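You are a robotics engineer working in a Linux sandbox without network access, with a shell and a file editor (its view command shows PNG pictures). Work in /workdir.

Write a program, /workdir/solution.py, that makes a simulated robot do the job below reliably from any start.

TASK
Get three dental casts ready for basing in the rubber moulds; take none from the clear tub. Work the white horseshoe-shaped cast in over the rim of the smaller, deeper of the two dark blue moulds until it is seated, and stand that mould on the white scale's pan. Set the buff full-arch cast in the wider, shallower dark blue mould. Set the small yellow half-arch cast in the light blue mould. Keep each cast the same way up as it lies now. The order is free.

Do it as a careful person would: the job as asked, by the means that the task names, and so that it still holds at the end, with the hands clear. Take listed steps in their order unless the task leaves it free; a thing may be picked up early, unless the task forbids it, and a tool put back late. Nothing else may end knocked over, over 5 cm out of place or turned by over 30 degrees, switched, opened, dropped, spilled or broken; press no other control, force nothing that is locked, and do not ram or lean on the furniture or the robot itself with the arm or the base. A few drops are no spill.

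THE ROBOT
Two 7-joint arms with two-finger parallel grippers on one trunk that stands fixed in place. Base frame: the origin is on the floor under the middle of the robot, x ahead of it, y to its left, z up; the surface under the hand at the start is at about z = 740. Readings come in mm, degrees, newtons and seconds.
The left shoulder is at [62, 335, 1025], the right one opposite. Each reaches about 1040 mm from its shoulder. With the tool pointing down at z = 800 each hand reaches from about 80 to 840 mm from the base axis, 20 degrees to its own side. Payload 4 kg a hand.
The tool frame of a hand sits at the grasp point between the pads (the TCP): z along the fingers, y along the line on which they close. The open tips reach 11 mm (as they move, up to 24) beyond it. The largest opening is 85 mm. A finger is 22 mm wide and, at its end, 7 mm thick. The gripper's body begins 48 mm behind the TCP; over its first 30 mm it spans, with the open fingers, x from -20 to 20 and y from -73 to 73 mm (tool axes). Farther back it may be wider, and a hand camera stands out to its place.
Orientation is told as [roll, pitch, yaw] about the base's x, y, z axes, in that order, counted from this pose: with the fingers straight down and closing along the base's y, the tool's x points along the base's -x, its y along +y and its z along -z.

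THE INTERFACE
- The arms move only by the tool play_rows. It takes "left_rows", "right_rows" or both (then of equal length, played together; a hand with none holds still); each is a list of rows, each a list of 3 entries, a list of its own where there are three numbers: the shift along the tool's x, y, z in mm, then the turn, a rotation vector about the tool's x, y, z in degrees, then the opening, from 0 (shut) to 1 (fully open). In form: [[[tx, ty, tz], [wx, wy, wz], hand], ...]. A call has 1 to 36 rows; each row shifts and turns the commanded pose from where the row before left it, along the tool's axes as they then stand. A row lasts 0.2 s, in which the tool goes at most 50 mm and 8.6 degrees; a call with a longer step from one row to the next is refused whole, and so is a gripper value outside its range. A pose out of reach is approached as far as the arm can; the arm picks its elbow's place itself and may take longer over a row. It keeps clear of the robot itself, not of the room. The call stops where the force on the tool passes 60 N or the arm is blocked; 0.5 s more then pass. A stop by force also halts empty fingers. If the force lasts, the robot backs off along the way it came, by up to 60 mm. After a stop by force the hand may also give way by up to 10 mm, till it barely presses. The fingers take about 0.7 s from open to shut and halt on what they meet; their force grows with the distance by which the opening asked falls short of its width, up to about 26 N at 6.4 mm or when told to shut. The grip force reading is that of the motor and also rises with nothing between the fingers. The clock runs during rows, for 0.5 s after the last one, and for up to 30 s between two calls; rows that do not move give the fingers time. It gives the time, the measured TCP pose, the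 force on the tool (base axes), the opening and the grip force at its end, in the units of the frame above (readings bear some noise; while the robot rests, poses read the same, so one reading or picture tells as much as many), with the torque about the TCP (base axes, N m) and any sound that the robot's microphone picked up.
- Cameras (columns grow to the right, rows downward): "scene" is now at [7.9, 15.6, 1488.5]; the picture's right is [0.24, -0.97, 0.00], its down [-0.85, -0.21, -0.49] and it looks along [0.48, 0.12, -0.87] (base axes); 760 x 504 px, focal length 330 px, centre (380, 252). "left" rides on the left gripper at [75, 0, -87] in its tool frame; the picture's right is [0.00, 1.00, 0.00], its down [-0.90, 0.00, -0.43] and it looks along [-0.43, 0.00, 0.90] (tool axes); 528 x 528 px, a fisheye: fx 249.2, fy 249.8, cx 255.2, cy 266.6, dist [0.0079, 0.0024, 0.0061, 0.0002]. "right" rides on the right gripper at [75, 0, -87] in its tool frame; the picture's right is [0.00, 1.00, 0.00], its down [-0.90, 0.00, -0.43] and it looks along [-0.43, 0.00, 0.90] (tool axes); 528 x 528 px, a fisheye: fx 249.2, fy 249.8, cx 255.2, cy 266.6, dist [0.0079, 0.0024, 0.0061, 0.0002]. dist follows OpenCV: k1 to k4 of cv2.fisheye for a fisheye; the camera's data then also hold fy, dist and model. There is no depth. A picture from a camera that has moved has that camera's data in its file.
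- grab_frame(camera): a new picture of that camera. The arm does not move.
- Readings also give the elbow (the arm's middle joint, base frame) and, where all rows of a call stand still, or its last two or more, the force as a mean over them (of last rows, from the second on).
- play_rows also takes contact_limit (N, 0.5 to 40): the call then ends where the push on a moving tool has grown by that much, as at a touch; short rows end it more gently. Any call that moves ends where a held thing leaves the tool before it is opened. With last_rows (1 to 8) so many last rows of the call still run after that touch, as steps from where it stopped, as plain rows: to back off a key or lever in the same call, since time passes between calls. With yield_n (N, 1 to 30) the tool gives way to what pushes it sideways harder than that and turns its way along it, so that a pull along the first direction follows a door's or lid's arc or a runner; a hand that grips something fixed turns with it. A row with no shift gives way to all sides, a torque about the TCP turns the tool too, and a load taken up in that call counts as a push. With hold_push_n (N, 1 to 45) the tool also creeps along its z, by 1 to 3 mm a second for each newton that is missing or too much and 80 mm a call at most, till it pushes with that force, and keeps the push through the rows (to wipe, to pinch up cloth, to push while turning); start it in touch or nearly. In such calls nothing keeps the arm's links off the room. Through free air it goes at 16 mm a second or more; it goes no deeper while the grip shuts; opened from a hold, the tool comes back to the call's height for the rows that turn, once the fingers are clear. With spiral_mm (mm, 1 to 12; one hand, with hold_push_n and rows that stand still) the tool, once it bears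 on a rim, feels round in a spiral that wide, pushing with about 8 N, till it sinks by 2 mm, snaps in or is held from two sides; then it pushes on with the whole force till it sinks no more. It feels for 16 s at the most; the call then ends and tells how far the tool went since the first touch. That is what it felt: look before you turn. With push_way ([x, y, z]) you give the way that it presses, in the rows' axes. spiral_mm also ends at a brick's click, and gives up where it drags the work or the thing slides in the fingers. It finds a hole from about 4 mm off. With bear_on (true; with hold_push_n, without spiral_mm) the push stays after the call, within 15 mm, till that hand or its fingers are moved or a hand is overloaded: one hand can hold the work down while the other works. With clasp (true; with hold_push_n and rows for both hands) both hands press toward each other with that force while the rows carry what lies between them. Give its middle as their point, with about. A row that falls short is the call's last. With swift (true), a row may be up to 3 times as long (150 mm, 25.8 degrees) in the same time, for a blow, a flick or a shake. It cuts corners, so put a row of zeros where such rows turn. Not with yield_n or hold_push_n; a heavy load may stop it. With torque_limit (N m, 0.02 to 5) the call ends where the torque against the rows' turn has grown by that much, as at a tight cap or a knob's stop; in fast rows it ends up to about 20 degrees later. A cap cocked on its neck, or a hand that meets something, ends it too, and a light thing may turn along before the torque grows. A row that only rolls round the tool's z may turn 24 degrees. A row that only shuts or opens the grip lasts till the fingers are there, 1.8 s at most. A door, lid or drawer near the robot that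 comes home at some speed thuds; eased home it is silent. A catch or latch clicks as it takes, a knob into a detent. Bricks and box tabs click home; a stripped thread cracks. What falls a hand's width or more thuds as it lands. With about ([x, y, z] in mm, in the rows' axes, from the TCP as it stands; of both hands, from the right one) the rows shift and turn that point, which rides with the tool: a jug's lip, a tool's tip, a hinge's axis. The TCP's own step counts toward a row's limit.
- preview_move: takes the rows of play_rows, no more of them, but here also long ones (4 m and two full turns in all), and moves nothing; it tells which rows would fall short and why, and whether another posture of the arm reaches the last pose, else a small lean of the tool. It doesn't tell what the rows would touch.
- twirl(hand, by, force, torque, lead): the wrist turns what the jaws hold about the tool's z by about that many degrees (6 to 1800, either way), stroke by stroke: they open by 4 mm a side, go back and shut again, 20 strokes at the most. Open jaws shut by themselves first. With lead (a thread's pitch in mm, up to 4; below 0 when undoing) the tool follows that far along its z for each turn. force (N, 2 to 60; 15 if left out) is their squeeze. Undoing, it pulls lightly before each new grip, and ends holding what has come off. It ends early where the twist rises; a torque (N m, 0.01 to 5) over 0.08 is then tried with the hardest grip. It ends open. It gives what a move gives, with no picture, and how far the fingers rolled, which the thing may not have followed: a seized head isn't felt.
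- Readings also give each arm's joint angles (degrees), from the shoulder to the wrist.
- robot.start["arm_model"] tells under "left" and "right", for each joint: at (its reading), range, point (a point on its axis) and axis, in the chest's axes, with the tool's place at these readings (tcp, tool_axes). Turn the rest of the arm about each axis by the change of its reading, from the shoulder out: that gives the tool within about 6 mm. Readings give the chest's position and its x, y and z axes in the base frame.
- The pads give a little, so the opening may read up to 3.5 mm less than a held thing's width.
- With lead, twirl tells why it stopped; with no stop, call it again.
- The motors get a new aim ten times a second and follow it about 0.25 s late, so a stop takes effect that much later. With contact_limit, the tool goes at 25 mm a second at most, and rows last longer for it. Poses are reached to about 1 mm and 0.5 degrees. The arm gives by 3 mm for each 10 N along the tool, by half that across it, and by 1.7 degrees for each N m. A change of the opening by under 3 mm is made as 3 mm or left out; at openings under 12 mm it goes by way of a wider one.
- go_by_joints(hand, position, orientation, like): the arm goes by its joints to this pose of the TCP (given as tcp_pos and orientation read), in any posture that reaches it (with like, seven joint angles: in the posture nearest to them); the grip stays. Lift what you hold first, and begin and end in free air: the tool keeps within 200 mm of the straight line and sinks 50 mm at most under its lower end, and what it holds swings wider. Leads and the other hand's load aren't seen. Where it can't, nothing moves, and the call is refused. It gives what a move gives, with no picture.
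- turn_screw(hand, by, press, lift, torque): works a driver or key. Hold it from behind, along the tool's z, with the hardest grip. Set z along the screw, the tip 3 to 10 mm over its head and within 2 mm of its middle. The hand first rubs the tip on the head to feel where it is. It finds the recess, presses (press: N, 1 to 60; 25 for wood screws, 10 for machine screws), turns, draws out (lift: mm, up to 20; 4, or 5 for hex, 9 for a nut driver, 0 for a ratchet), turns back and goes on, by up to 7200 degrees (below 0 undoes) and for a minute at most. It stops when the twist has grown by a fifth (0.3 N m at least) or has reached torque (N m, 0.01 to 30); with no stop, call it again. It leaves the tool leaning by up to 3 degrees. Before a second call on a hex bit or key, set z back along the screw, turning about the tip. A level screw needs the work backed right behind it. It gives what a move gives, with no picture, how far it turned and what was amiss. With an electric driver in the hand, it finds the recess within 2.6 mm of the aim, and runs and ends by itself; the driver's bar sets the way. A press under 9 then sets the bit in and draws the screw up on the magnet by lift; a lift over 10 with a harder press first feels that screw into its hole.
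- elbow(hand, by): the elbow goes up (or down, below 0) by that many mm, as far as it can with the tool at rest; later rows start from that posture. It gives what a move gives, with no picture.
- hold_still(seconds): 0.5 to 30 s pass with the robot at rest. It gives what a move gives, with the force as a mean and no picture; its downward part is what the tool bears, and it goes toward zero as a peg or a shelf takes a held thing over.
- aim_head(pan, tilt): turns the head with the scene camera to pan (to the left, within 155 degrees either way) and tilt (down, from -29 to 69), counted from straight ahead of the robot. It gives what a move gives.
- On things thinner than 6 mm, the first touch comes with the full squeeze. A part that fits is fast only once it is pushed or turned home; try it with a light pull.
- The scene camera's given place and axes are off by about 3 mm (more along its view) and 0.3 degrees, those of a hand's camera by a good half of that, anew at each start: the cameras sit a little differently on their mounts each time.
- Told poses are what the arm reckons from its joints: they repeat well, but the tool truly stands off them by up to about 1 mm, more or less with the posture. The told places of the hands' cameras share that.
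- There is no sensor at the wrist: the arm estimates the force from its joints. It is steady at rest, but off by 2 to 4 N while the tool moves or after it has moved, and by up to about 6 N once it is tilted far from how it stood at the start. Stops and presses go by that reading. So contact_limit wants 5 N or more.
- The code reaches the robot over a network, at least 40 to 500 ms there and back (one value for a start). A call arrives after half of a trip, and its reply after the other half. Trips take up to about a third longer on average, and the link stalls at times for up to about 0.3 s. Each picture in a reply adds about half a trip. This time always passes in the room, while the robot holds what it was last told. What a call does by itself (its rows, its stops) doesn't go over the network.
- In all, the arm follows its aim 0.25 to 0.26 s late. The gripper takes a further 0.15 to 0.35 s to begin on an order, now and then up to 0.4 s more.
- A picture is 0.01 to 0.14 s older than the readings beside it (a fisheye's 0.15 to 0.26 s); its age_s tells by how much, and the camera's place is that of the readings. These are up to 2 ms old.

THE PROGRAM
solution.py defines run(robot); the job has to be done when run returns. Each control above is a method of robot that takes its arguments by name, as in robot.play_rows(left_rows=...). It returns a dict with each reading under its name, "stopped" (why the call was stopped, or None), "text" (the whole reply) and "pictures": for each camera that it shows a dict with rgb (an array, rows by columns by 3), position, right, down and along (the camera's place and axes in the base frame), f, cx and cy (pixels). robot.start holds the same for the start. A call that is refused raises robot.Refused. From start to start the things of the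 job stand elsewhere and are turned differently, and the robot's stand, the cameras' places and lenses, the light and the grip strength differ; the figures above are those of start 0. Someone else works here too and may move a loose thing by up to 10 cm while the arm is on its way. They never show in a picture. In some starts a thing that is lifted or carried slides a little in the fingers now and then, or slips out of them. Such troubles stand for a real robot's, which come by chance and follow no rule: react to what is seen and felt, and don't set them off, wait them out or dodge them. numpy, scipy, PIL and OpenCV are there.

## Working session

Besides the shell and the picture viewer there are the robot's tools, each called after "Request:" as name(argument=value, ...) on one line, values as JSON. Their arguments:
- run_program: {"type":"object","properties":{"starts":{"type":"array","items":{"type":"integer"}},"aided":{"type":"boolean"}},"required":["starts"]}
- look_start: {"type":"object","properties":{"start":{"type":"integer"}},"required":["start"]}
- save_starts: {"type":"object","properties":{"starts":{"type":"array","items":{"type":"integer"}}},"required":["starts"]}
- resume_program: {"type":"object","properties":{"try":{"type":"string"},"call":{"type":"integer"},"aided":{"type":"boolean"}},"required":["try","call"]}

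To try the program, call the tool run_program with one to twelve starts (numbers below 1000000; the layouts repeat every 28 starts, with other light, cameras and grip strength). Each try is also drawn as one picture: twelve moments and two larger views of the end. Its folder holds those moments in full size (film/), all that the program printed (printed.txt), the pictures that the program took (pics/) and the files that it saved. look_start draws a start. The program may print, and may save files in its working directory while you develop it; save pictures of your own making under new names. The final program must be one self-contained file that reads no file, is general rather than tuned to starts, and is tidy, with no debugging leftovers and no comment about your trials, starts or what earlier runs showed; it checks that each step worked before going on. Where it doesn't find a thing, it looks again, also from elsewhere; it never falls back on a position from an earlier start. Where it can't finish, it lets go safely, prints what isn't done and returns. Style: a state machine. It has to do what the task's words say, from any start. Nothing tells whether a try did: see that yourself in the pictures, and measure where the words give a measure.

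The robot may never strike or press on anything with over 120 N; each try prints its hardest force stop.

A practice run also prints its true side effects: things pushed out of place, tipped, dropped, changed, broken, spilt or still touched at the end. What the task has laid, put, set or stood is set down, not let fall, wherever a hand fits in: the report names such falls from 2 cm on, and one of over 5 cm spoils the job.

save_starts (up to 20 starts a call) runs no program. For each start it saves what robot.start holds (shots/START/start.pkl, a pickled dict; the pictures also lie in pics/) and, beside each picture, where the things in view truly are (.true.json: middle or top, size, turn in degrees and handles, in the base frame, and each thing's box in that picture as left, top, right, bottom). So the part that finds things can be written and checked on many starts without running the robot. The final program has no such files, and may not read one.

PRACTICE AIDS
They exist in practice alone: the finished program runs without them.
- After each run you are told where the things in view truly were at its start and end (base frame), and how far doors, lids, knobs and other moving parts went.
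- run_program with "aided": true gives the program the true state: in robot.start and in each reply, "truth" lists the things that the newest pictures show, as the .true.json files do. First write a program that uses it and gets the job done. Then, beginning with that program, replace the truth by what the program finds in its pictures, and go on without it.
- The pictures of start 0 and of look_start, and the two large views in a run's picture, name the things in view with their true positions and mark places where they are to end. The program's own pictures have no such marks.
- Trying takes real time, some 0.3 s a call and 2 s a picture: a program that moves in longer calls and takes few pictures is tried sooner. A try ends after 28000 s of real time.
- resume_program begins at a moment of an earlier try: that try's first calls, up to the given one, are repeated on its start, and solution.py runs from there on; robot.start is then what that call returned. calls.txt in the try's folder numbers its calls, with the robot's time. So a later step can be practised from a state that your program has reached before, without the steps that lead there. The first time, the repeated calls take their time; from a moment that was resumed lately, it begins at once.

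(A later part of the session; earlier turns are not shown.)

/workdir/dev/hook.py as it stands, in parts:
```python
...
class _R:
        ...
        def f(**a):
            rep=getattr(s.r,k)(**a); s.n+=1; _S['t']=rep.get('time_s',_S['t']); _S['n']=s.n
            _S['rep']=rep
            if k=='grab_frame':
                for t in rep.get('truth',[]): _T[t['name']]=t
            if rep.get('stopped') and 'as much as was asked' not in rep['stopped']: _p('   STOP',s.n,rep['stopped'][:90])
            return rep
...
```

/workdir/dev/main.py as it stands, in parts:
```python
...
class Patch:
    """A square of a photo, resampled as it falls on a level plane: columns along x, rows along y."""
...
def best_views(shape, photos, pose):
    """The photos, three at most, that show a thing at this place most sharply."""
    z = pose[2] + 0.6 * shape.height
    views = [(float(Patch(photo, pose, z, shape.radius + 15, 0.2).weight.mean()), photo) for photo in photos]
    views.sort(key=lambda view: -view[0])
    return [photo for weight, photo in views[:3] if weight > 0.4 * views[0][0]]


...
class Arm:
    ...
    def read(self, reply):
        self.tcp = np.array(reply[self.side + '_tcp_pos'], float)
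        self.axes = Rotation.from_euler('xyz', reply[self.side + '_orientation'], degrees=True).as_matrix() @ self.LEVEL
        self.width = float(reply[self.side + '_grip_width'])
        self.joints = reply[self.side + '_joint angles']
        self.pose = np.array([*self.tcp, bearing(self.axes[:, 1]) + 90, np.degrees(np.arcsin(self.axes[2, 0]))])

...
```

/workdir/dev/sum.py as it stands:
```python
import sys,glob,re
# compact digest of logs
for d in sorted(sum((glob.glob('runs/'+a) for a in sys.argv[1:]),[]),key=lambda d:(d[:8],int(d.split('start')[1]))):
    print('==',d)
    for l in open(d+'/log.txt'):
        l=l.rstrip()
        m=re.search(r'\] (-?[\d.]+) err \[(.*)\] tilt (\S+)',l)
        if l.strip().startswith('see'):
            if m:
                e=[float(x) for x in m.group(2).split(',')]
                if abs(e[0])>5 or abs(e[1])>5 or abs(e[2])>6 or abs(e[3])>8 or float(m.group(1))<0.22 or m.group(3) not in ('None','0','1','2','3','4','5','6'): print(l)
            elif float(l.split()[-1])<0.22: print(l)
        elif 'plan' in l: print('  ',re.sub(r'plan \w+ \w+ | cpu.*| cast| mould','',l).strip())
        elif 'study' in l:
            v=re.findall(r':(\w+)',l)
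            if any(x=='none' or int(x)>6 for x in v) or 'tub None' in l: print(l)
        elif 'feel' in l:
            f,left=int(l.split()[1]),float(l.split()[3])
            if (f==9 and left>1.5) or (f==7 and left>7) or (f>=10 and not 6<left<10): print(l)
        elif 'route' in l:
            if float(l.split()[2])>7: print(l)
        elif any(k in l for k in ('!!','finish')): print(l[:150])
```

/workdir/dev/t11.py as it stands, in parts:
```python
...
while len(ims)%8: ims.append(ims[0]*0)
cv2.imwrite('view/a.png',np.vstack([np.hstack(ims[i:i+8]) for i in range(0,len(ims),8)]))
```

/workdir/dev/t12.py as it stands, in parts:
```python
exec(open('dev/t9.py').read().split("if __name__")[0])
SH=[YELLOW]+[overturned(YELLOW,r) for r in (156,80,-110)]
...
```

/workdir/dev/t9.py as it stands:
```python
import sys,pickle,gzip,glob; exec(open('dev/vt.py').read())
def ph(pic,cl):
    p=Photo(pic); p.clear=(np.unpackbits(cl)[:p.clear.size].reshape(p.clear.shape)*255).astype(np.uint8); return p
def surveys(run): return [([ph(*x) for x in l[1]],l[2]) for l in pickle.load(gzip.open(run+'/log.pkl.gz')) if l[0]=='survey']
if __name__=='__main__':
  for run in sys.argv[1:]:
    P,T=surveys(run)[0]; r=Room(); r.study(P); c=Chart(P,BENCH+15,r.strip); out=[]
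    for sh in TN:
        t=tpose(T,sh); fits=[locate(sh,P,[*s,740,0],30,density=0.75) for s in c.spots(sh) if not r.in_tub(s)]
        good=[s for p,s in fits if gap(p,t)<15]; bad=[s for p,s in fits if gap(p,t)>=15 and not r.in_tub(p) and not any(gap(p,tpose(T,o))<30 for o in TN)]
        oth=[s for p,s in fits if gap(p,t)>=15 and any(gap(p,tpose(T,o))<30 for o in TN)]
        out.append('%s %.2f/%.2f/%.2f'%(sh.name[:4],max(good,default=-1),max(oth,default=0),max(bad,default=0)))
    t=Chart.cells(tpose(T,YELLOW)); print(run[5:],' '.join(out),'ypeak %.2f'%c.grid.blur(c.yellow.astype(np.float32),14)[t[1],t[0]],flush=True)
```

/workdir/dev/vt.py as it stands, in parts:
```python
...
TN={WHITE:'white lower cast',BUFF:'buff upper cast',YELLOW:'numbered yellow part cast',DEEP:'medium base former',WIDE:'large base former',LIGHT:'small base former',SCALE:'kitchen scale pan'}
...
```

Request:
run_program(starts=[0,7,12,16], aided=true)

```text
start 0: the program ran to its end; ended at 456 s after 229 calls; force stops 0; side effects: work cast tipped; work cast is still touched; work cast was dropped, not set down; picture: runs/022_start0/film.png
truly, at the start (base frame, mm): white lower cast middle [528.0, 259.0, 752.0], turned -88.0 degrees; medium base former middle [535.0, 158.0, 754.0], turned 111.0 degrees; kitchen scale pan top [558.0, -200.0, 758.0], turned -90.0 degrees; buff upper cast middle [623.0, 306.0, 754.0], turned -78.0 degrees; large base former middle [735.0, -20.0, 750.0], turned 105.0 degrees; numbered yellow part cast middle [418.0, 309.0, 751.0], turned -46.0 degrees; small base former middle [372.0, 29.0, 756.0], turned 99.0 degrees; blue impression tray middle [601.0, 472.0, 782.0], turned 139.0 degrees; white cast scrap middle [542.0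, 456.0, 767.0], turned -66.0 degrees; yellow cast scrap middle [591.0, 495.0, 784.0], turned -157.0 degrees; yellow cast scrap middle [577.0, 446.0, 774.0], turned -121.0 degrees; yellow cast scrap middle [595.0, 424.0, 778.0], turned -130.0 degrees; yellow cast scrap middle [572.0, 494.0, 772.0], turned -146.0 degrees; buff cast scrap middle [573.0, 467.0, 765.0], turned -144.0 degrees; clear tub middle [603.0, 466.0, 774.0], turned -147.0 degrees; green putty bite block middle [567.0, 482.0, 754.0], turned -147.0 degrees
truly, at the end (base frame, mm): white lower cast middle [485.0, -200.0, 773.0], turned 91.0 degrees; medium base former middle [488.0, -200.0, 772.0], turned 90.0 degrees; kitchen scale pan top [558.0, -200.0, 758.0], turned -90.0 degrees; buff upper cast middle [731.0, -22.0, 758.0], turned -67.0 degrees; large base former middle [735.0, -20.0, 750.0], turned 104.0 degrees; small base former middle [372.0, 29.0, 756.0], turned 99.0 degrees; hollow printed model middle [406.0, 393.0, 754.0], turned -90.0 degrees; printed arch model middle [438.0, 512.0, 751.0], turned -90.0 degrees; white cast scrap middle [542.0, 456.0, 767.0], turned -66.0 degrees; collet ring middle [438.0, 644.0, 753.0], turned to 0.0 degrees (shut 0.0, open 60.0); handpiece middle [434.0, 648.0, 753.0], turned 53.0 degrees; yellow cast scrap middle [572.0, 494.0, 772.0], turned -146.0 degrees; yellow cast scrap middle [577.0, 446.0, 774.0], turned -121.0 degrees; yellow cast scrap middle [591.0, 495.0, 784.0], turned -157.0 degrees; blue impression tray middle [601.0, 472.0, 782.0], turned 139.0 degrees; kitchen scale tare button middle [454.0, -255.0, 759.0], slid to -0.0 (shut 0.0, open 2.0)
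truly, parts that move: collet ring turns from 0 (shut) to 60 (open) degrees: 0 at the start, 0 to 0 on the way, 0 at the end; kitchen scale tare button slides from 0 (shut) to 2 (open) mm: -0 at the start, -0 to -0 on the way, -0 at the end
Setback: let go on purpose
Setback: let go on purpose
Setback: let go on purpose
Not done: the yellow cast is not set in place on the light blue mould.
Not done: the deep mould is not set in place on the scale.

start 7: the program ran to its end; ended at 338 s after 159 calls; force stops 0; side effects: work cast tipped; work cast was dropped, not set down; picture: runs/022_start7/film.png
truly, at the start (base frame, mm): white lower cast middle [428.0, 223.0, 752.0], turned 145.0 degrees; medium base former middle [539.0, 154.0, 754.0], turned -86.0 degrees; kitchen scale pan top [608.0, -200.0, 758.0], turned -90.0 degrees; buff upper cast middle [643.0, 318.0, 754.0], turned 157.0 degrees; large base former middle [665.0, 29.0, 750.0], turned 152.0 degrees; numbered yellow part cast middle [381.0, 116.0, 751.0], turned -115.0 degrees; small base former middle [479.0, 8.0, 756.0], turned -25.0 degrees; hollow printed model middle [456.0, 393.0, 754.0], turned -90.0 degrees; white cast scrap middle [592.0, 456.0, 767.0], turned -66.0 degrees; kitchen scale tare button middle [504.0, -255.0, 759.0], slid to -0.0 (shut 0.0, open 2.0); yellow cast scrap middle [645.0, 424.0, 778.0], turned -130.0 degrees; yellow cast scrap middle [627.0, 446.0, 774.0], turned -121.0 degrees; printed arch model middle [488.0, 512.0, 751.0], turned -90.0 degrees; kitchen scale middle [590.0, -200.0, 749.0], turned -90.0 degrees; blue impression tray middle [651.0, 472.0, 782.0], turned 139.0 degrees; yellow upper cast middle [635.0, 433.0, 757.0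], turned 33.0 degrees
truly, at the end (base frame, mm): white lower cast middle [558.0, 153.0, 772.0], turned -89.0 degrees; medium base former middle [539.0, 154.0, 754.0], turned -86.0 degrees; kitchen scale pan top [608.0, -200.0, 758.0], turned -90.0 degrees; buff upper cast middle [663.0, 23.0, 758.0], turned -20.0 degrees; large base former middle [665.0, 29.0, 750.0], turned 152.0 degrees; numbered yellow part cast middle [483.0, 10.0, 749.0], turned -134.0 degrees; small base former middle [482.0, 6.0, 756.0], turned -25.0 degrees; hollow printed model middle [456.0, 393.0, 754.0], turned -90.0 degrees; printed arch model middle [488.0, 512.0, 751.0], turned -90.0 degrees; collet ring middle [488.0, 644.0, 753.0], turned to 0.0 degrees (shut 0.0, open 60.0); handpiece middle [484.0, 648.0, 753.0], turned 53.0 degrees; white cast scrap middle [592.0, 456.0, 767.0], turned -66.0 degrees; kitchen scale tare button middle [504.0, -255.0, 759.0], slid to -0.0 (shut 0.0, open 2.0); yellow cast scrap middle [622.0, 494.0, 772.0], turned -146.0 degrees; yellow cast scrap middle [627.0, 446.0, 774.0], turned -121.0 degrees; yellow cast scrap middle [641.0, 495.0, 784.0], turned -157.0 degrees
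truly, parts that move: kitchen scale tare button slides from 0 (shut) to 2 (open) mm: -0 at the start, -0 to -0 on the way, -0 at the end; collet ring turns from 0 (shut) to 60 (open) degrees: 0 at the start, 0 to 0 on the way, 0 at the end
Setback: let go on purpose
Setback: let go on purpose
Not done: the white cast is not set in place on the deep mould.
Not done: the deep mould is not set in place on the scale.

start 12: the program ran to its end; ended at 1612 s after 768 calls; force stops 0; side effects: work cast tipped; former small was pushed out of place; picture: runs/022_start12/film.png
truly, at the start (base frame, mm): white lower cast middle [610.0, 173.0, 752.0], turned -57.0 degrees; medium base former middle [415.0, 121.0, 754.0], turned 38.0 degrees; kitchen scale pan top [608.0, -250.0, 758.0], turned -90.0 degrees; buff upper cast middle [821.0, 383.0, 754.0], turned 77.0 degrees; large base former middle [412.0, -67.0, 750.0], turned -103.0 degrees; numbered yellow part cast middle [667.0, 7.0, 751.0], turned 110.0 degrees; small base former middle [535.0, -66.0, 756.0], turned 135.0 degrees; hollow printed model middle [456.0, 343.0, 754.0], turned -90.0 degrees; kitchen scale tare button middle [504.0, -305.0, 759.0], slid to -0.0 (shut 0.0, open 2.0); kitchen scale middle [590.0, -250.0, 749.0], turned -90.0 degrees; yellow cast scrap middle [645.0, 374.0, 778.0], turned -130.0 degrees; white cast scrap middle [592.0, 406.0, 767.0], turned -66.0 degrees; yellow cast scrap middle [628.0, 395.0, 774.0], turned -121.0 degrees; blue impression tray middle [651.0, 421.0, 782.0], turned 139.0 degrees; yellow upper cast middle [635.0, 383.0, 757.0], turned 33.0 degrees; buff cast scrap middle [623.0, 417.0, 765.0], turned -144.0 degrees
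truly, at the end (base frame, mm): white lower cast middle [603.0, -246.0, 772.0], turned -69.0 degrees; medium base former middle [605.0, -245.0, 772.0], turned 108.0 degrees; kitchen scale pan top [608.0, -250.0, 758.0], turned -90.0 degrees; buff upper cast middle [416.0, -69.0, 758.0], turned 88.0 degrees; large base former middle [412.0, -67.0, 750.0], turned -103.0 degrees; numbered yellow part cast middle [580.0, -55.0, 746.0], turned 124.0 degrees; small base former middle [520.0, 63.0, 756.0], turned -173.0 degrees; printed arch model middle [488.0, 462.0, 751.0], turned -90.0 degrees; hollow printed model middle [456.0, 343.0, 754.0], turned -90.0 degrees; handpiece middle [484.0, 598.0, 753.0], turned 53.0 degrees; collet ring middle [488.0, 594.0, 753.0], turned to 0.0 degrees (shut 0.0, open 60.0); kitchen scale tare button middle [504.0, -305.0, 759.0], slid to -0.0 (shut 0.0, open 2.0); white cast scrap middle [592.0, 406.0, 767.0], turned -66.0 degrees; premolar denture tooth middle [523.0, 633.0, 743.0], turned -40.0 degrees; pink wax rod middle [528.0, 628.0, 742.0], turned -141.0 degrees; yellow cast scrap middle [622.0, 444.0, 772.0], turned -146.0 degrees
truly, parts that move: kitchen scale tare button slides from 0 (shut) to 2 (open) mm: -0 at the start, -0 to -0 on the way, -0 at the end; collet ring turns from 0 (shut) to 60 (open) degrees: 0 at the start, 0 to 0 on the way, 0 at the end
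Setback: let go on purpose
Setback: the yellow cast is not where it was seen
Setback: found no steady way to the next grip
Setback: found no steady way to the next grip
Setback: found no steady way to the next grip
Setback: found no steady way to the next grip
Setback: found no steady way to the next grip
Setback: found no steady way to the next grip
Setback: found no steady way to the next grip
Setback: found no steady way to the next grip
Setback: the left arm was stopped: stopped in row 17 (left hand): the held thing left the tool; the commanded pose is now the measured one
Setback: let go on purpose
Setback: the white cast is not in the hand
Setback: the left arm was stopped: stopped in row 8 (left hand): the held thing left the tool; the commanded pose is now the measured one
Setback: the white cast is not where it was seen
Setback: the white cast is not where it was seen
Setback: the white cast is not where it was seen
Setback: the deep mould is not where it was seen
Setback: let go on purpose
Not done: the yellow cast is not set in place on the light blue mould.
Not done: the white cast is not set in place on the deep mould.

start 16: the program ran to its end; ended at 557 s after 288 calls; force stops 0; side effects: none; picture: runs/022_start16/film.png
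truly, at the start (base frame, mm): white lower cast middle [683.0, 274.0, 752.0], turned -59.0 degrees; medium base former middle [377.0, 283.0, 754.0], turned -88.0 degrees; kitchen scale pan top [608.0, -150.0, 758.0], turned -90.0 degrees; buff upper cast middle [468.0, 280.0, 754.0], turned -15.0 degrees; large base former middle [668.0, 77.0, 750.0], turned -92.0 degrees; numbered yellow part cast middle [450.0, 140.0, 751.0], turned 136.0 degrees; small base former middle [457.0, 4.0, 756.0], turned -164.0 degrees; kitchen scale middle [590.0, -150.0, 749.0], turned -90.0 degrees; kitchen scale tare button middle [504.0, -205.0, 759.0], slid to -0.0 (shut 0.0, open 2.0); hollow printed model middle [456.0, 443.0, 754.0], turned -90.0 degrees; yellow cast scrap middle [645.0, 474.0, 778.0], turned -130.0 degrees; white cast scrap middle [592.0, 506.0, 767.0], turned -66.0 degrees; yellow cast scrap middle [628.0, 495.0, 774.0], turned -121.0 degrees; blue impression tray middle [651.0, 521.0, 782.0], turned 139.0 degrees; yellow upper cast middle [635.0, 483.0, 757.0], turned 33.0 degrees; buff cast scrap middle [624.0, 517.0, 765.0], turned -144.0 degrees
truly, at the end (base frame, mm): white lower cast middle [396.0, 244.0, 771.0], turned -86.0 degrees; medium base former middle [378.0, 283.0, 754.0], turned -87.0 degrees; kitchen scale pan top [608.0, -150.0, 758.0], turned -90.0 degrees; buff upper cast middle [676.0, 78.0, 758.0], turned -25.0 degrees; large base former middle [669.0, 76.0, 750.0], turned -92.0 degrees; numbered yellow part cast middle [461.0, 7.0, 755.0], turned -92.0 degrees; small base former middle [457.0, 2.0, 756.0], turned -163.0 degrees; hollow printed model middle [456.0, 443.0, 754.0], turned -90.0 degrees; printed arch model middle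 [488.0, 562.0, 751.0], turned -90.0 degrees; white cast scrap middle [592.0, 506.0, 767.0], turned -66.0 degrees; collet ring middle [488.0, 694.0, 753.0], turned to 0.0 degrees (shut 0.0, open 60.0); handpiece middle [484.0, 698.0, 753.0], turned 53.0 degrees; yellow cast scrap middle [628.0, 495.0, 774.0], turned -121.0 degrees; yellow cast scrap middle [622.0, 544.0, 772.0], turned -146.0 degrees; blue impression tray middle [651.0, 521.0, 782.0], turned 139.0 degrees; yellow cast scrap middle [641.0, 544.0, 784.0], turned -157.0 degrees
truly, parts that move: kitchen scale tare button slides from 0 (shut) to 2 (open) mm: -0 at the start, -0 to -0 on the way, -0 at the end; collet ring turns from 0 (shut) to 60 (open) degrees: 0 at the start, 0 to 0 on the way, 0 at the end
Setback: let go on purpose
Setback: let go on purpose
Setback: the buff cast is not where it was seen
Setback: the buff cast is not in the hand
Setback: let go on purpose
Not done: the white cast is not set in place on the deep mould.
Not done: the deep mould is not set in place on the scale.
```

```bash
cd /workdir && python3 dev/sum.py '022*' | grep -v "feel 7 left 1[5-9]\|on purpose" | sed 's/the commanded.*//' | cut -c1-130 | awk '/^==/{n=0} n++<30'
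```

```text
== runs/022_start0
   yellow: left tilt 0 dir 98/2 cost 6.9 -> light blue [375.0, 25.0, 744.0, 168.0]
  !! SABOTAGE ('YELLOW', 70, 0, 0, 65)
    study whit:2 buff:5 yell:none deep:3 wide:3 ligh:2 scal:4 tub [616.0, 488.0]
   buff: left tilt 18 dir 22/13 cost 2.6 -> wide [736.0, -21.0, 744.0, -165.0]
  !! SABOTAGE ('BUFF', 28, 0, 0, 0)
    study whit:1 buff:12 yell:none deep:2 wide:2 ligh:2 scal:3 tub [618.0, 474.0]
   buff: left tilt 25 dir -14/14 cost 10.2 -> None [520.0, -20.0, 740.0, 0.0]
    see 79 buff cast  [702.4, -17.2, 744.0, -175.1] 0.37 err [-8.6, 3.8, 1.0, -6.1] tilt 22
   buff: left tilt 10 dir 22/2 cost 10.6 -> None [580.0, 20.0, 740.0, -120.0]
    see 82 buff cast  [703.4, -15.3, 744.0, 177.0] 0.34 err [-7.6, 5.7, 1.0, -14.0] tilt 22
    see 86 buff cast  [701.9, -14.2, 744.0, 174.6] 0.32 err [-8.1, 7.8, 1.0, -17.4] tilt 23
    see 89 buff cast HAND [586.0, 22.9, 785.1, -111.7] 0.36 err [-3.0, -1.1, 1.1, -6.7] tilt 23
    feel 7 left 10.63 F [1.5, 0.0, 0.9] w 58.0 touch
   buff: right tilt 10 dir -14/14 cost 1.6 -> wide [733.0, -21.0, 744.0, -66.0]
   white: left tilt 0 dir 0/14 cost 2.6 -> deep [535.0, 157.0, 743.0, 111.0]
   deep: right tilt 0 dir 90/10 cost 0.5 -> scale [560.0, -202.0, 758.0, 90.0]
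  !! SABOTAGE ('DEEP', 0, 70, 0, 0)
    study whit:16 buff:2 yell:none deep:14 wide:2 ligh:2 scal:none tub [616.0, 478.0]
    study whit:7 buff:3 yell:none deep:8 wide:4 ligh:2 scal:none tub [618.0, 480.0]
    study whit:15 buff:2 yell:none deep:14 wide:2 ligh:2 scal:none tub [618.0, 472.0]
    study whit:16 buff:2 yell:none deep:14 wide:2 ligh:2 scal:none tub [616.0, 478.0]
    study whit:7 buff:2 yell:none deep:9 wide:3 ligh:2 scal:none tub [618.0, 480.0]
finish 229 t 455
== runs/022_start7
   yellow: left tilt 0 dir 98/2 cost 4.6 -> light blue [475.0, 9.0, 744.0, 45.0]
  !! SABOTAGE ('YELLOW', 0, 0, 0, 70)
    see 49 yellow cast  [482.2, 12.8, 744.0, -142.5] 0.56 err [-0.8, 2.8, 13.0, -8.5] tilt 156
  !! lying 156 [482.6, 10.8, 744.0, 45.0] 0.55 err [-0.4, 0.8, 13.0, 179.0] tilt 156
   yellow: left tilt 10 dir 82/2 cost 9.8 -> None [680.0, 180.0, 740.0, -90.0]
    see 52 yellow cast  [479.4, 9.1, 744.0, -142.5] 0.53 err [-3.6, -0.9, 13.0, -8.5] tilt 156
  !! lying 0.0 [479.4, 9.1, 744.0, -142.5] 0.53 err [-3.6, -0.9, 13.0, -8.5] tilt 156
    see 53 yellow cast  [479.5, 9.0, 744.0, -142.5] 0.52 err [-3.5, -1.0, 13.0, -8.5] tilt 156
  !! lying 0.0 [479.5, 9.0, 744.0, -142.5] 0.52 err [-3.5, -1.0, 13.0, -8.5] tilt 156
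   buff: left tilt 0 dir 22/13 cost 0.2 -> wide [663.0, 27.0, 744.0, -17.0]
   white: left tilt 0 dir 0/14 cost 2.4 -> deep [540.0, 156.0, 743.0, -86.0]
    see 80 white cast HAND [429.8, 149.9, 781.0, -85.3] 0.2 err [-5.2, 0.9, -4.0, -0.3] tilt 0
  !! SABOTAGE ('WHITE', 0, 20, 0, 0)
    study whit:none buff:3 yell:4 deep:1 wide:2 ligh:1 scal:2 tub [666.0, 470.0]
    study whit:none buff:2 yell:3 deep:1 wide:1 ligh:0 scal:1 tub [664.0, 476.0]
    study whit:none buff:2 yell:3 deep:2 wide:1 ligh:0 scal:1 tub [662.0, 484.0]
    study whit:none buff:2 yell:4 deep:1 wide:1 ligh:1 scal:2 tub [666.0, 470.0]
    study whit:none buff:3 yell:3 deep:1 wide:1 ligh:0 scal:0 tub [664.0, 474.0]
finish 159 t 338
== runs/022_start12
   yellow: left tilt 0 dir 0/2 cost 1.9 -> light blue [541.0, -65.0, 744.0, -155.0]
  !! SABOTAGE ('YELLOW', 24, 0, 0, 0)
    study whit:1 buff:1 yell:7 deep:3 wide:3 ligh:3 scal:3 tub [666.0, 420.0]
   yellow: right tilt 0 dir 0/2 cost 12.3 -> None [620.0, 40.0, 740.0, -180.0]
    see 49 yellow cast  [549.1, -54.8, 744.0, 35.2] 0.41 err [-0.9, 0.2, 3.0, -1.8] tilt 166
  !! lying 156 [548.4, -54.1, 744.0, -141.8] 0.52 err [-1.6, 0.9, 3.0, -178.8] tilt 166
   yellow: right tilt 0 dir 82/2 cost 10.7 -> None [540.0, 80.0, 740.0, -60.0]
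    see 52 yellow cast  [543.3, -60.6, 744.0, 30.0] 0.36 err [-6.7, -5.6, 3.0, -7.0] tilt 166
  !! lying 80 [552.5, -53.3, 744.0, 30.0] 0.57 err [2.5, 1.7, 3.0, -7.0] tilt 166
   yellow: right tilt 0 dir 91/2 cost 7.1 -> None [540.0, 80.0, 740.0, 30.0]
    see 55 yellow cast  [543.7, -59.7, 744.0, 29.2] 0.37 err [-6.3, -4.7, 3.0, -7.8] tilt 166
  !! lying 80 [552.6, -53.0, 744.0, 30.0] 0.56 err [2.6, 2.0, 3.0, -7.0] tilt 166
    see 67 yellow cast  [538.5, 74.2, 740.0, 31.5] 0.55 err [-3.5, -5.8, 0.0, -2.5] tilt 172
  !! lying 156 [539.6, 77.2, 740.0, -142.5] 0.56 err [-2.4, -2.8, 0.0, -176.5] tilt 172
   yellow: left tilt -35 dir 82/2 cost 4.8 -> None [660.0, -20.0, 762.0, -90.0, 65.0]
    see 71 yellow cast  [554.8, 74.3, 740.0, -95.2] 0.18 err [12.8, -5.7, 0.0, -129.2] tilt 172
  !! lying -110 [538.2, 81.0, 740.0, 16.9] 0.26 err [-3.8, 1.0, 0.0, -17.1] tilt 172
  !! Setback('the yellow cast is not where it was seen')
    study whit:3 buff:2 yell:7 deep:4 wide:4 ligh:3 scal:3 tub [670.0, 424.0]
   yellow: right tilt 0 dir 0/2 cost 10.8 -> None [580.0, -60.0, 740.0, 150.0]
    see 91 yellow cast  [541.5, 80.2, 744.0, 28.5] 0.45 err [-0.5, 0.2, 4.0, -5.5] tilt 172
  !! lying 156 [540.6, 81.1, 744.0, -147.0] 0.56 err [-1.4, 1.1, 4.0, 179.0] tilt 172
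   yellow: right tilt 0 dir 0/2 cost 12.0 -> None [580.0, -60.0, 740.0, -60.0]
    see 94 yellow cast  [539.9, 81.2, 744.0, 22.5] 0.38 err [-2.1, 1.2, 4.0, -11.5] tilt 172
  !! lying 156 [541.2, 80.2, 744.0, -145.1] 0.54 err [-0.8, 0.2, 4.0, -179.1] tilt 172
    feel 7 left 7.06 F [1.6, 0.4, 0.4] w 32.4 touch
    see 106 yellow cast  [579.7, -52.2, 740.0, 114.0] 0.42 err [-0.3, 2.8, 12.0, -10.0] tilt 156
  !! lying 156 [581.2, -51.5, 740.0, -56.6] 0.63 err [1.2, 3.5, 12.0, 179.4] tilt 156
   yellow: right tilt -35 dir 82/2 cost 2.4 -> None [580.0, -60.0, 762.0, 120.0, 65.0]
== runs/022_start16
   yellow: left tilt 0 dir 0/2 cost 1.4 -> light blue [459.0, 8.0, 744.0, -95.0]
  !! SABOTAGE ('YELLOW', 0, 30, 0, 0)
    study whit:3 buff:3 yell:13 deep:3 wide:2 ligh:3 scal:1 tub [662.0, 520.0]
   yellow: right tilt 0 dir 0/2 cost 12.3 -> None [520.0, 140.0, 740.0, -150.0]
    see 49 yellow cast  [486.3, 9.3, 744.0, -86.6] 0.67 err [3.3, -2.7, 2.0, -12.6] tilt 19
   yellow: right tilt 0 dir 98/2 cost 13.9 -> None [520.0, 140.0, 740.0, -90.0]
    see 52 yellow cast  [487.0, 9.7, 744.0, -86.6] 0.67 err [4.0, -2.3, 2.0, -12.6] tilt 19
    see 56 yellow cast  [490.9, 7.7, 744.0, -90.9] 0.62 err [6.9, -4.3, 2.0, -18.9] tilt 20
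    see 59 yellow cast HAND [518.2, 141.4, 787.1, -90.0] 0.65 err [5.2, -2.6, 4.1, -19.0] tilt 20
    feel 7 left 10.85 F [-0.8, 0.6, 1.1] w 61.1 touch
   yellow: right tilt 0 dir 0/2 cost 3.8 -> light blue [460.0, 9.0, 744.0, -93.0]
   buff: left tilt 0 dir 130/12 cost 1.0 -> wide [674.0, 82.0, 744.0, -22.0]
  !! SABOTAGE ('BUFF', 0, -40, 0, 0)
    study whit:3 buff:16 yell:1 deep:2 wide:2 ligh:2 scal:3 tub [666.0, 518.0]
   buff: left tilt 10 dir 22/13 cost 7.7 -> None [520.0, 260.0, 740.0, 150.0]
    see 114 buff cast  [670.4, 49.4, 744.0, -21.0] 0.31 err [3.4, -0.6, 2.0, 4.0] tilt 34
  !! Setback('the buff cast is not where it was seen')
    study whit:2 buff:19 yell:2 deep:2 wide:2 ligh:2 scal:2 tub [666.0, 520.0]
   buff: right tilt 10 dir 42/2 cost 8.9 -> None [540.0, 100.0, 740.0, 150.0]
    see 134 buff cast  [661.5, 44.8, 744.0, -29.2] 0.39 err [-5.5, -5.2, 2.0, -4.2] tilt 34
   buff: right tilt 0 dir 5/2 cost 11.0 -> None [500.0, 160.0, 740.0, -90.0]
    see 137 buff cast  [662.6, 40.5, 744.0, -12.0] 0.33 err [-4.4, -9.5, 2.0, 13.0] tilt 34
   buff: right tilt 0 dir -14/14 cost 9.8 -> None [500.0, 160.0, 740.0, 0.0]
    see 140 buff cast  [662.3, 40.4, 744.0, -17.2] 0.38 err [-4.7, -9.6, 2.0, 7.8] tilt 34
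    see 144 buff cast  [667.4, 44.9, 744.0, -11.8] 0.37 err [-4.6, -7.1, 1.0, 7.2] tilt 28
    see 147 buff cast HAND [505.7, 167.4, 795.1, -4.3] 0.49 err [-0.3, -6.6, 11.1, -2.3] tilt 28
    feel 7 left 12.26 F [-0.7, 0.1, 1.0] w 0.0 touch
  !! Setback('the buff cast is not in the hand')
   buff: right tilt 10 dir 150/11 cost 2.1 -> wide [675.0, 81.0, 744.0, -22.0]
```

```bash
cd /workdir && cat > dev/t14.py <<'E'
# t14.py name run:surveyidx ... -> top-down patches round the true place of that thing, best 2 views each
exec(open('dev/t9.py').read().split("if __name__")[0])
ims=[]
for a in sys.argv[1:]:
    run,k,n=a.split(':'); sh=globals()[n]; P,T=surveys('runs/'+run)[int(k)]; t=T[TN[sh]]; p=np.array([*t['centre'][:2],750,0.])
    for photo in best_views(sh,P,p)[:2]:
        pa=Patch(photo,p,t['centre'][2],75,1.3); im=(255*(pa.rgb/255)**0.7).astype(np.uint8)[::-1,:,::-1].copy()
        cv2.putText(im,'%s t%d z%d'%(run[9:],t['tilt'],t['centre'][2]),(3,14),0,0.5,(0,0,255),1); ims.append(im)
while len(ims)%8: ims.append(ims[0]*0)
cv2.imwrite('view/a.png',np.vstack([np.hstack(ims[i:i+8]) for i in range(0,len(ims),8)]))
E
python3 dev/t14.py 022_start7:2:WHITE 022_start16:-1:WHITE 022_start7:1:YELLOW 022_start12:1:YELLOW 022_start0:2:BUFF 022_start16:2:BUFF 022_start0:3:DEEP 022_start12:-1:WHITE; python3 - <<'E'
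from PIL import Image
import glob
a=Image.open('view/a.png'); f=Image.open('runs/022_start0/film.png').crop((0,0,1280,200)); e=Image.open('runs/022_start0/film.png').crop((0,600,640,850))
c=Image.new('RGB',(1560,a.height+250)); c.paste(a,(0,0)); c.paste(f.crop((320,0,1280,200)),(0,a.height)); c.paste(e,(960,a.height)); c.save('view/a.png')
E
python3 dev/sum.py '022_start12' | sed -n '31,200p' | grep -v "see .* yellow" | cut -c1-125 | awk 'NR<10 || /white|deep/' | head -40
```

```text
   yellow: right tilt -35 dir 82/2 cost 2.4 -> None [580.0, -60.0, 762.0, 120.0, 65.0]
  !! lying 0.0 [581.3, -55.6, 740.0, 116.6] 0.5 err [1.3, -0.6, 12.0, -7.4] tilt 156
   yellow: right tilt 0 dir 98/2 cost 4.3 -> light blue [533.0, 81.0, 744.0, -114.0]
  !! lying 156 [580.8, -55.7, 740.0, -57.4] 0.62 err [0.8, -0.7, 12.0, 178.6] tilt 156
   yellow: right tilt -35 dir 82/2 cost 2.8 -> None [580.0, -60.0, 762.0, 120.0, 65.0]
  !! lying 0.0 [581.5, -55.4, 740.0, 117.0] 0.47 err [1.5, -0.4, 12.0, -7.0] tilt 156
   yellow: right tilt 0 dir 98/2 cost 4.3 -> light blue [533.0, 81.0, 744.0, -114.0]
  !! lying 156 [580.8, -56.0, 740.0, -57.8] 0.62 err [0.8, -1.0, 12.0, 178.2] tilt 156
   yellow: right tilt -35 dir 82/2 cost 2.9 -> None [580.0, -60.0, 762.0, 120.0, 65.0]
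   white: left tilt 0 dir 0/14 cost 2.1 -> deep [417.0, 124.0, 743.0, 38.0]
   white: right tilt 0 dir 0/14 cost 3.9 -> deep [416.0, 125.0, 743.0, 38.0]
    see 439 white cast HAND [429.8, 20.3, 786.4, 38.7] 0.17 err [-3.2, 2.3, 2.4, -0.3] tilt 0
    study whit:11 buff:6 yell:4 deep:4 wide:5 ligh:3 scal:2 tub [670.0, 420.0]
   white: left tilt 10 dir 90/2 cost 16.9 -> None [540.0, 200.0, 740.0, -90.0]
    see 461 white cast  [414.8, 131.8, 743.0, 90.8] 0.23 err [-1.2, 0.8, 8.0, 8.8] tilt 29
    see 461 white cast  [414.7, 131.8, 743.0, 90.4] 0.23 err [-1.3, 0.8, 8.0, 8.4] tilt 29
```

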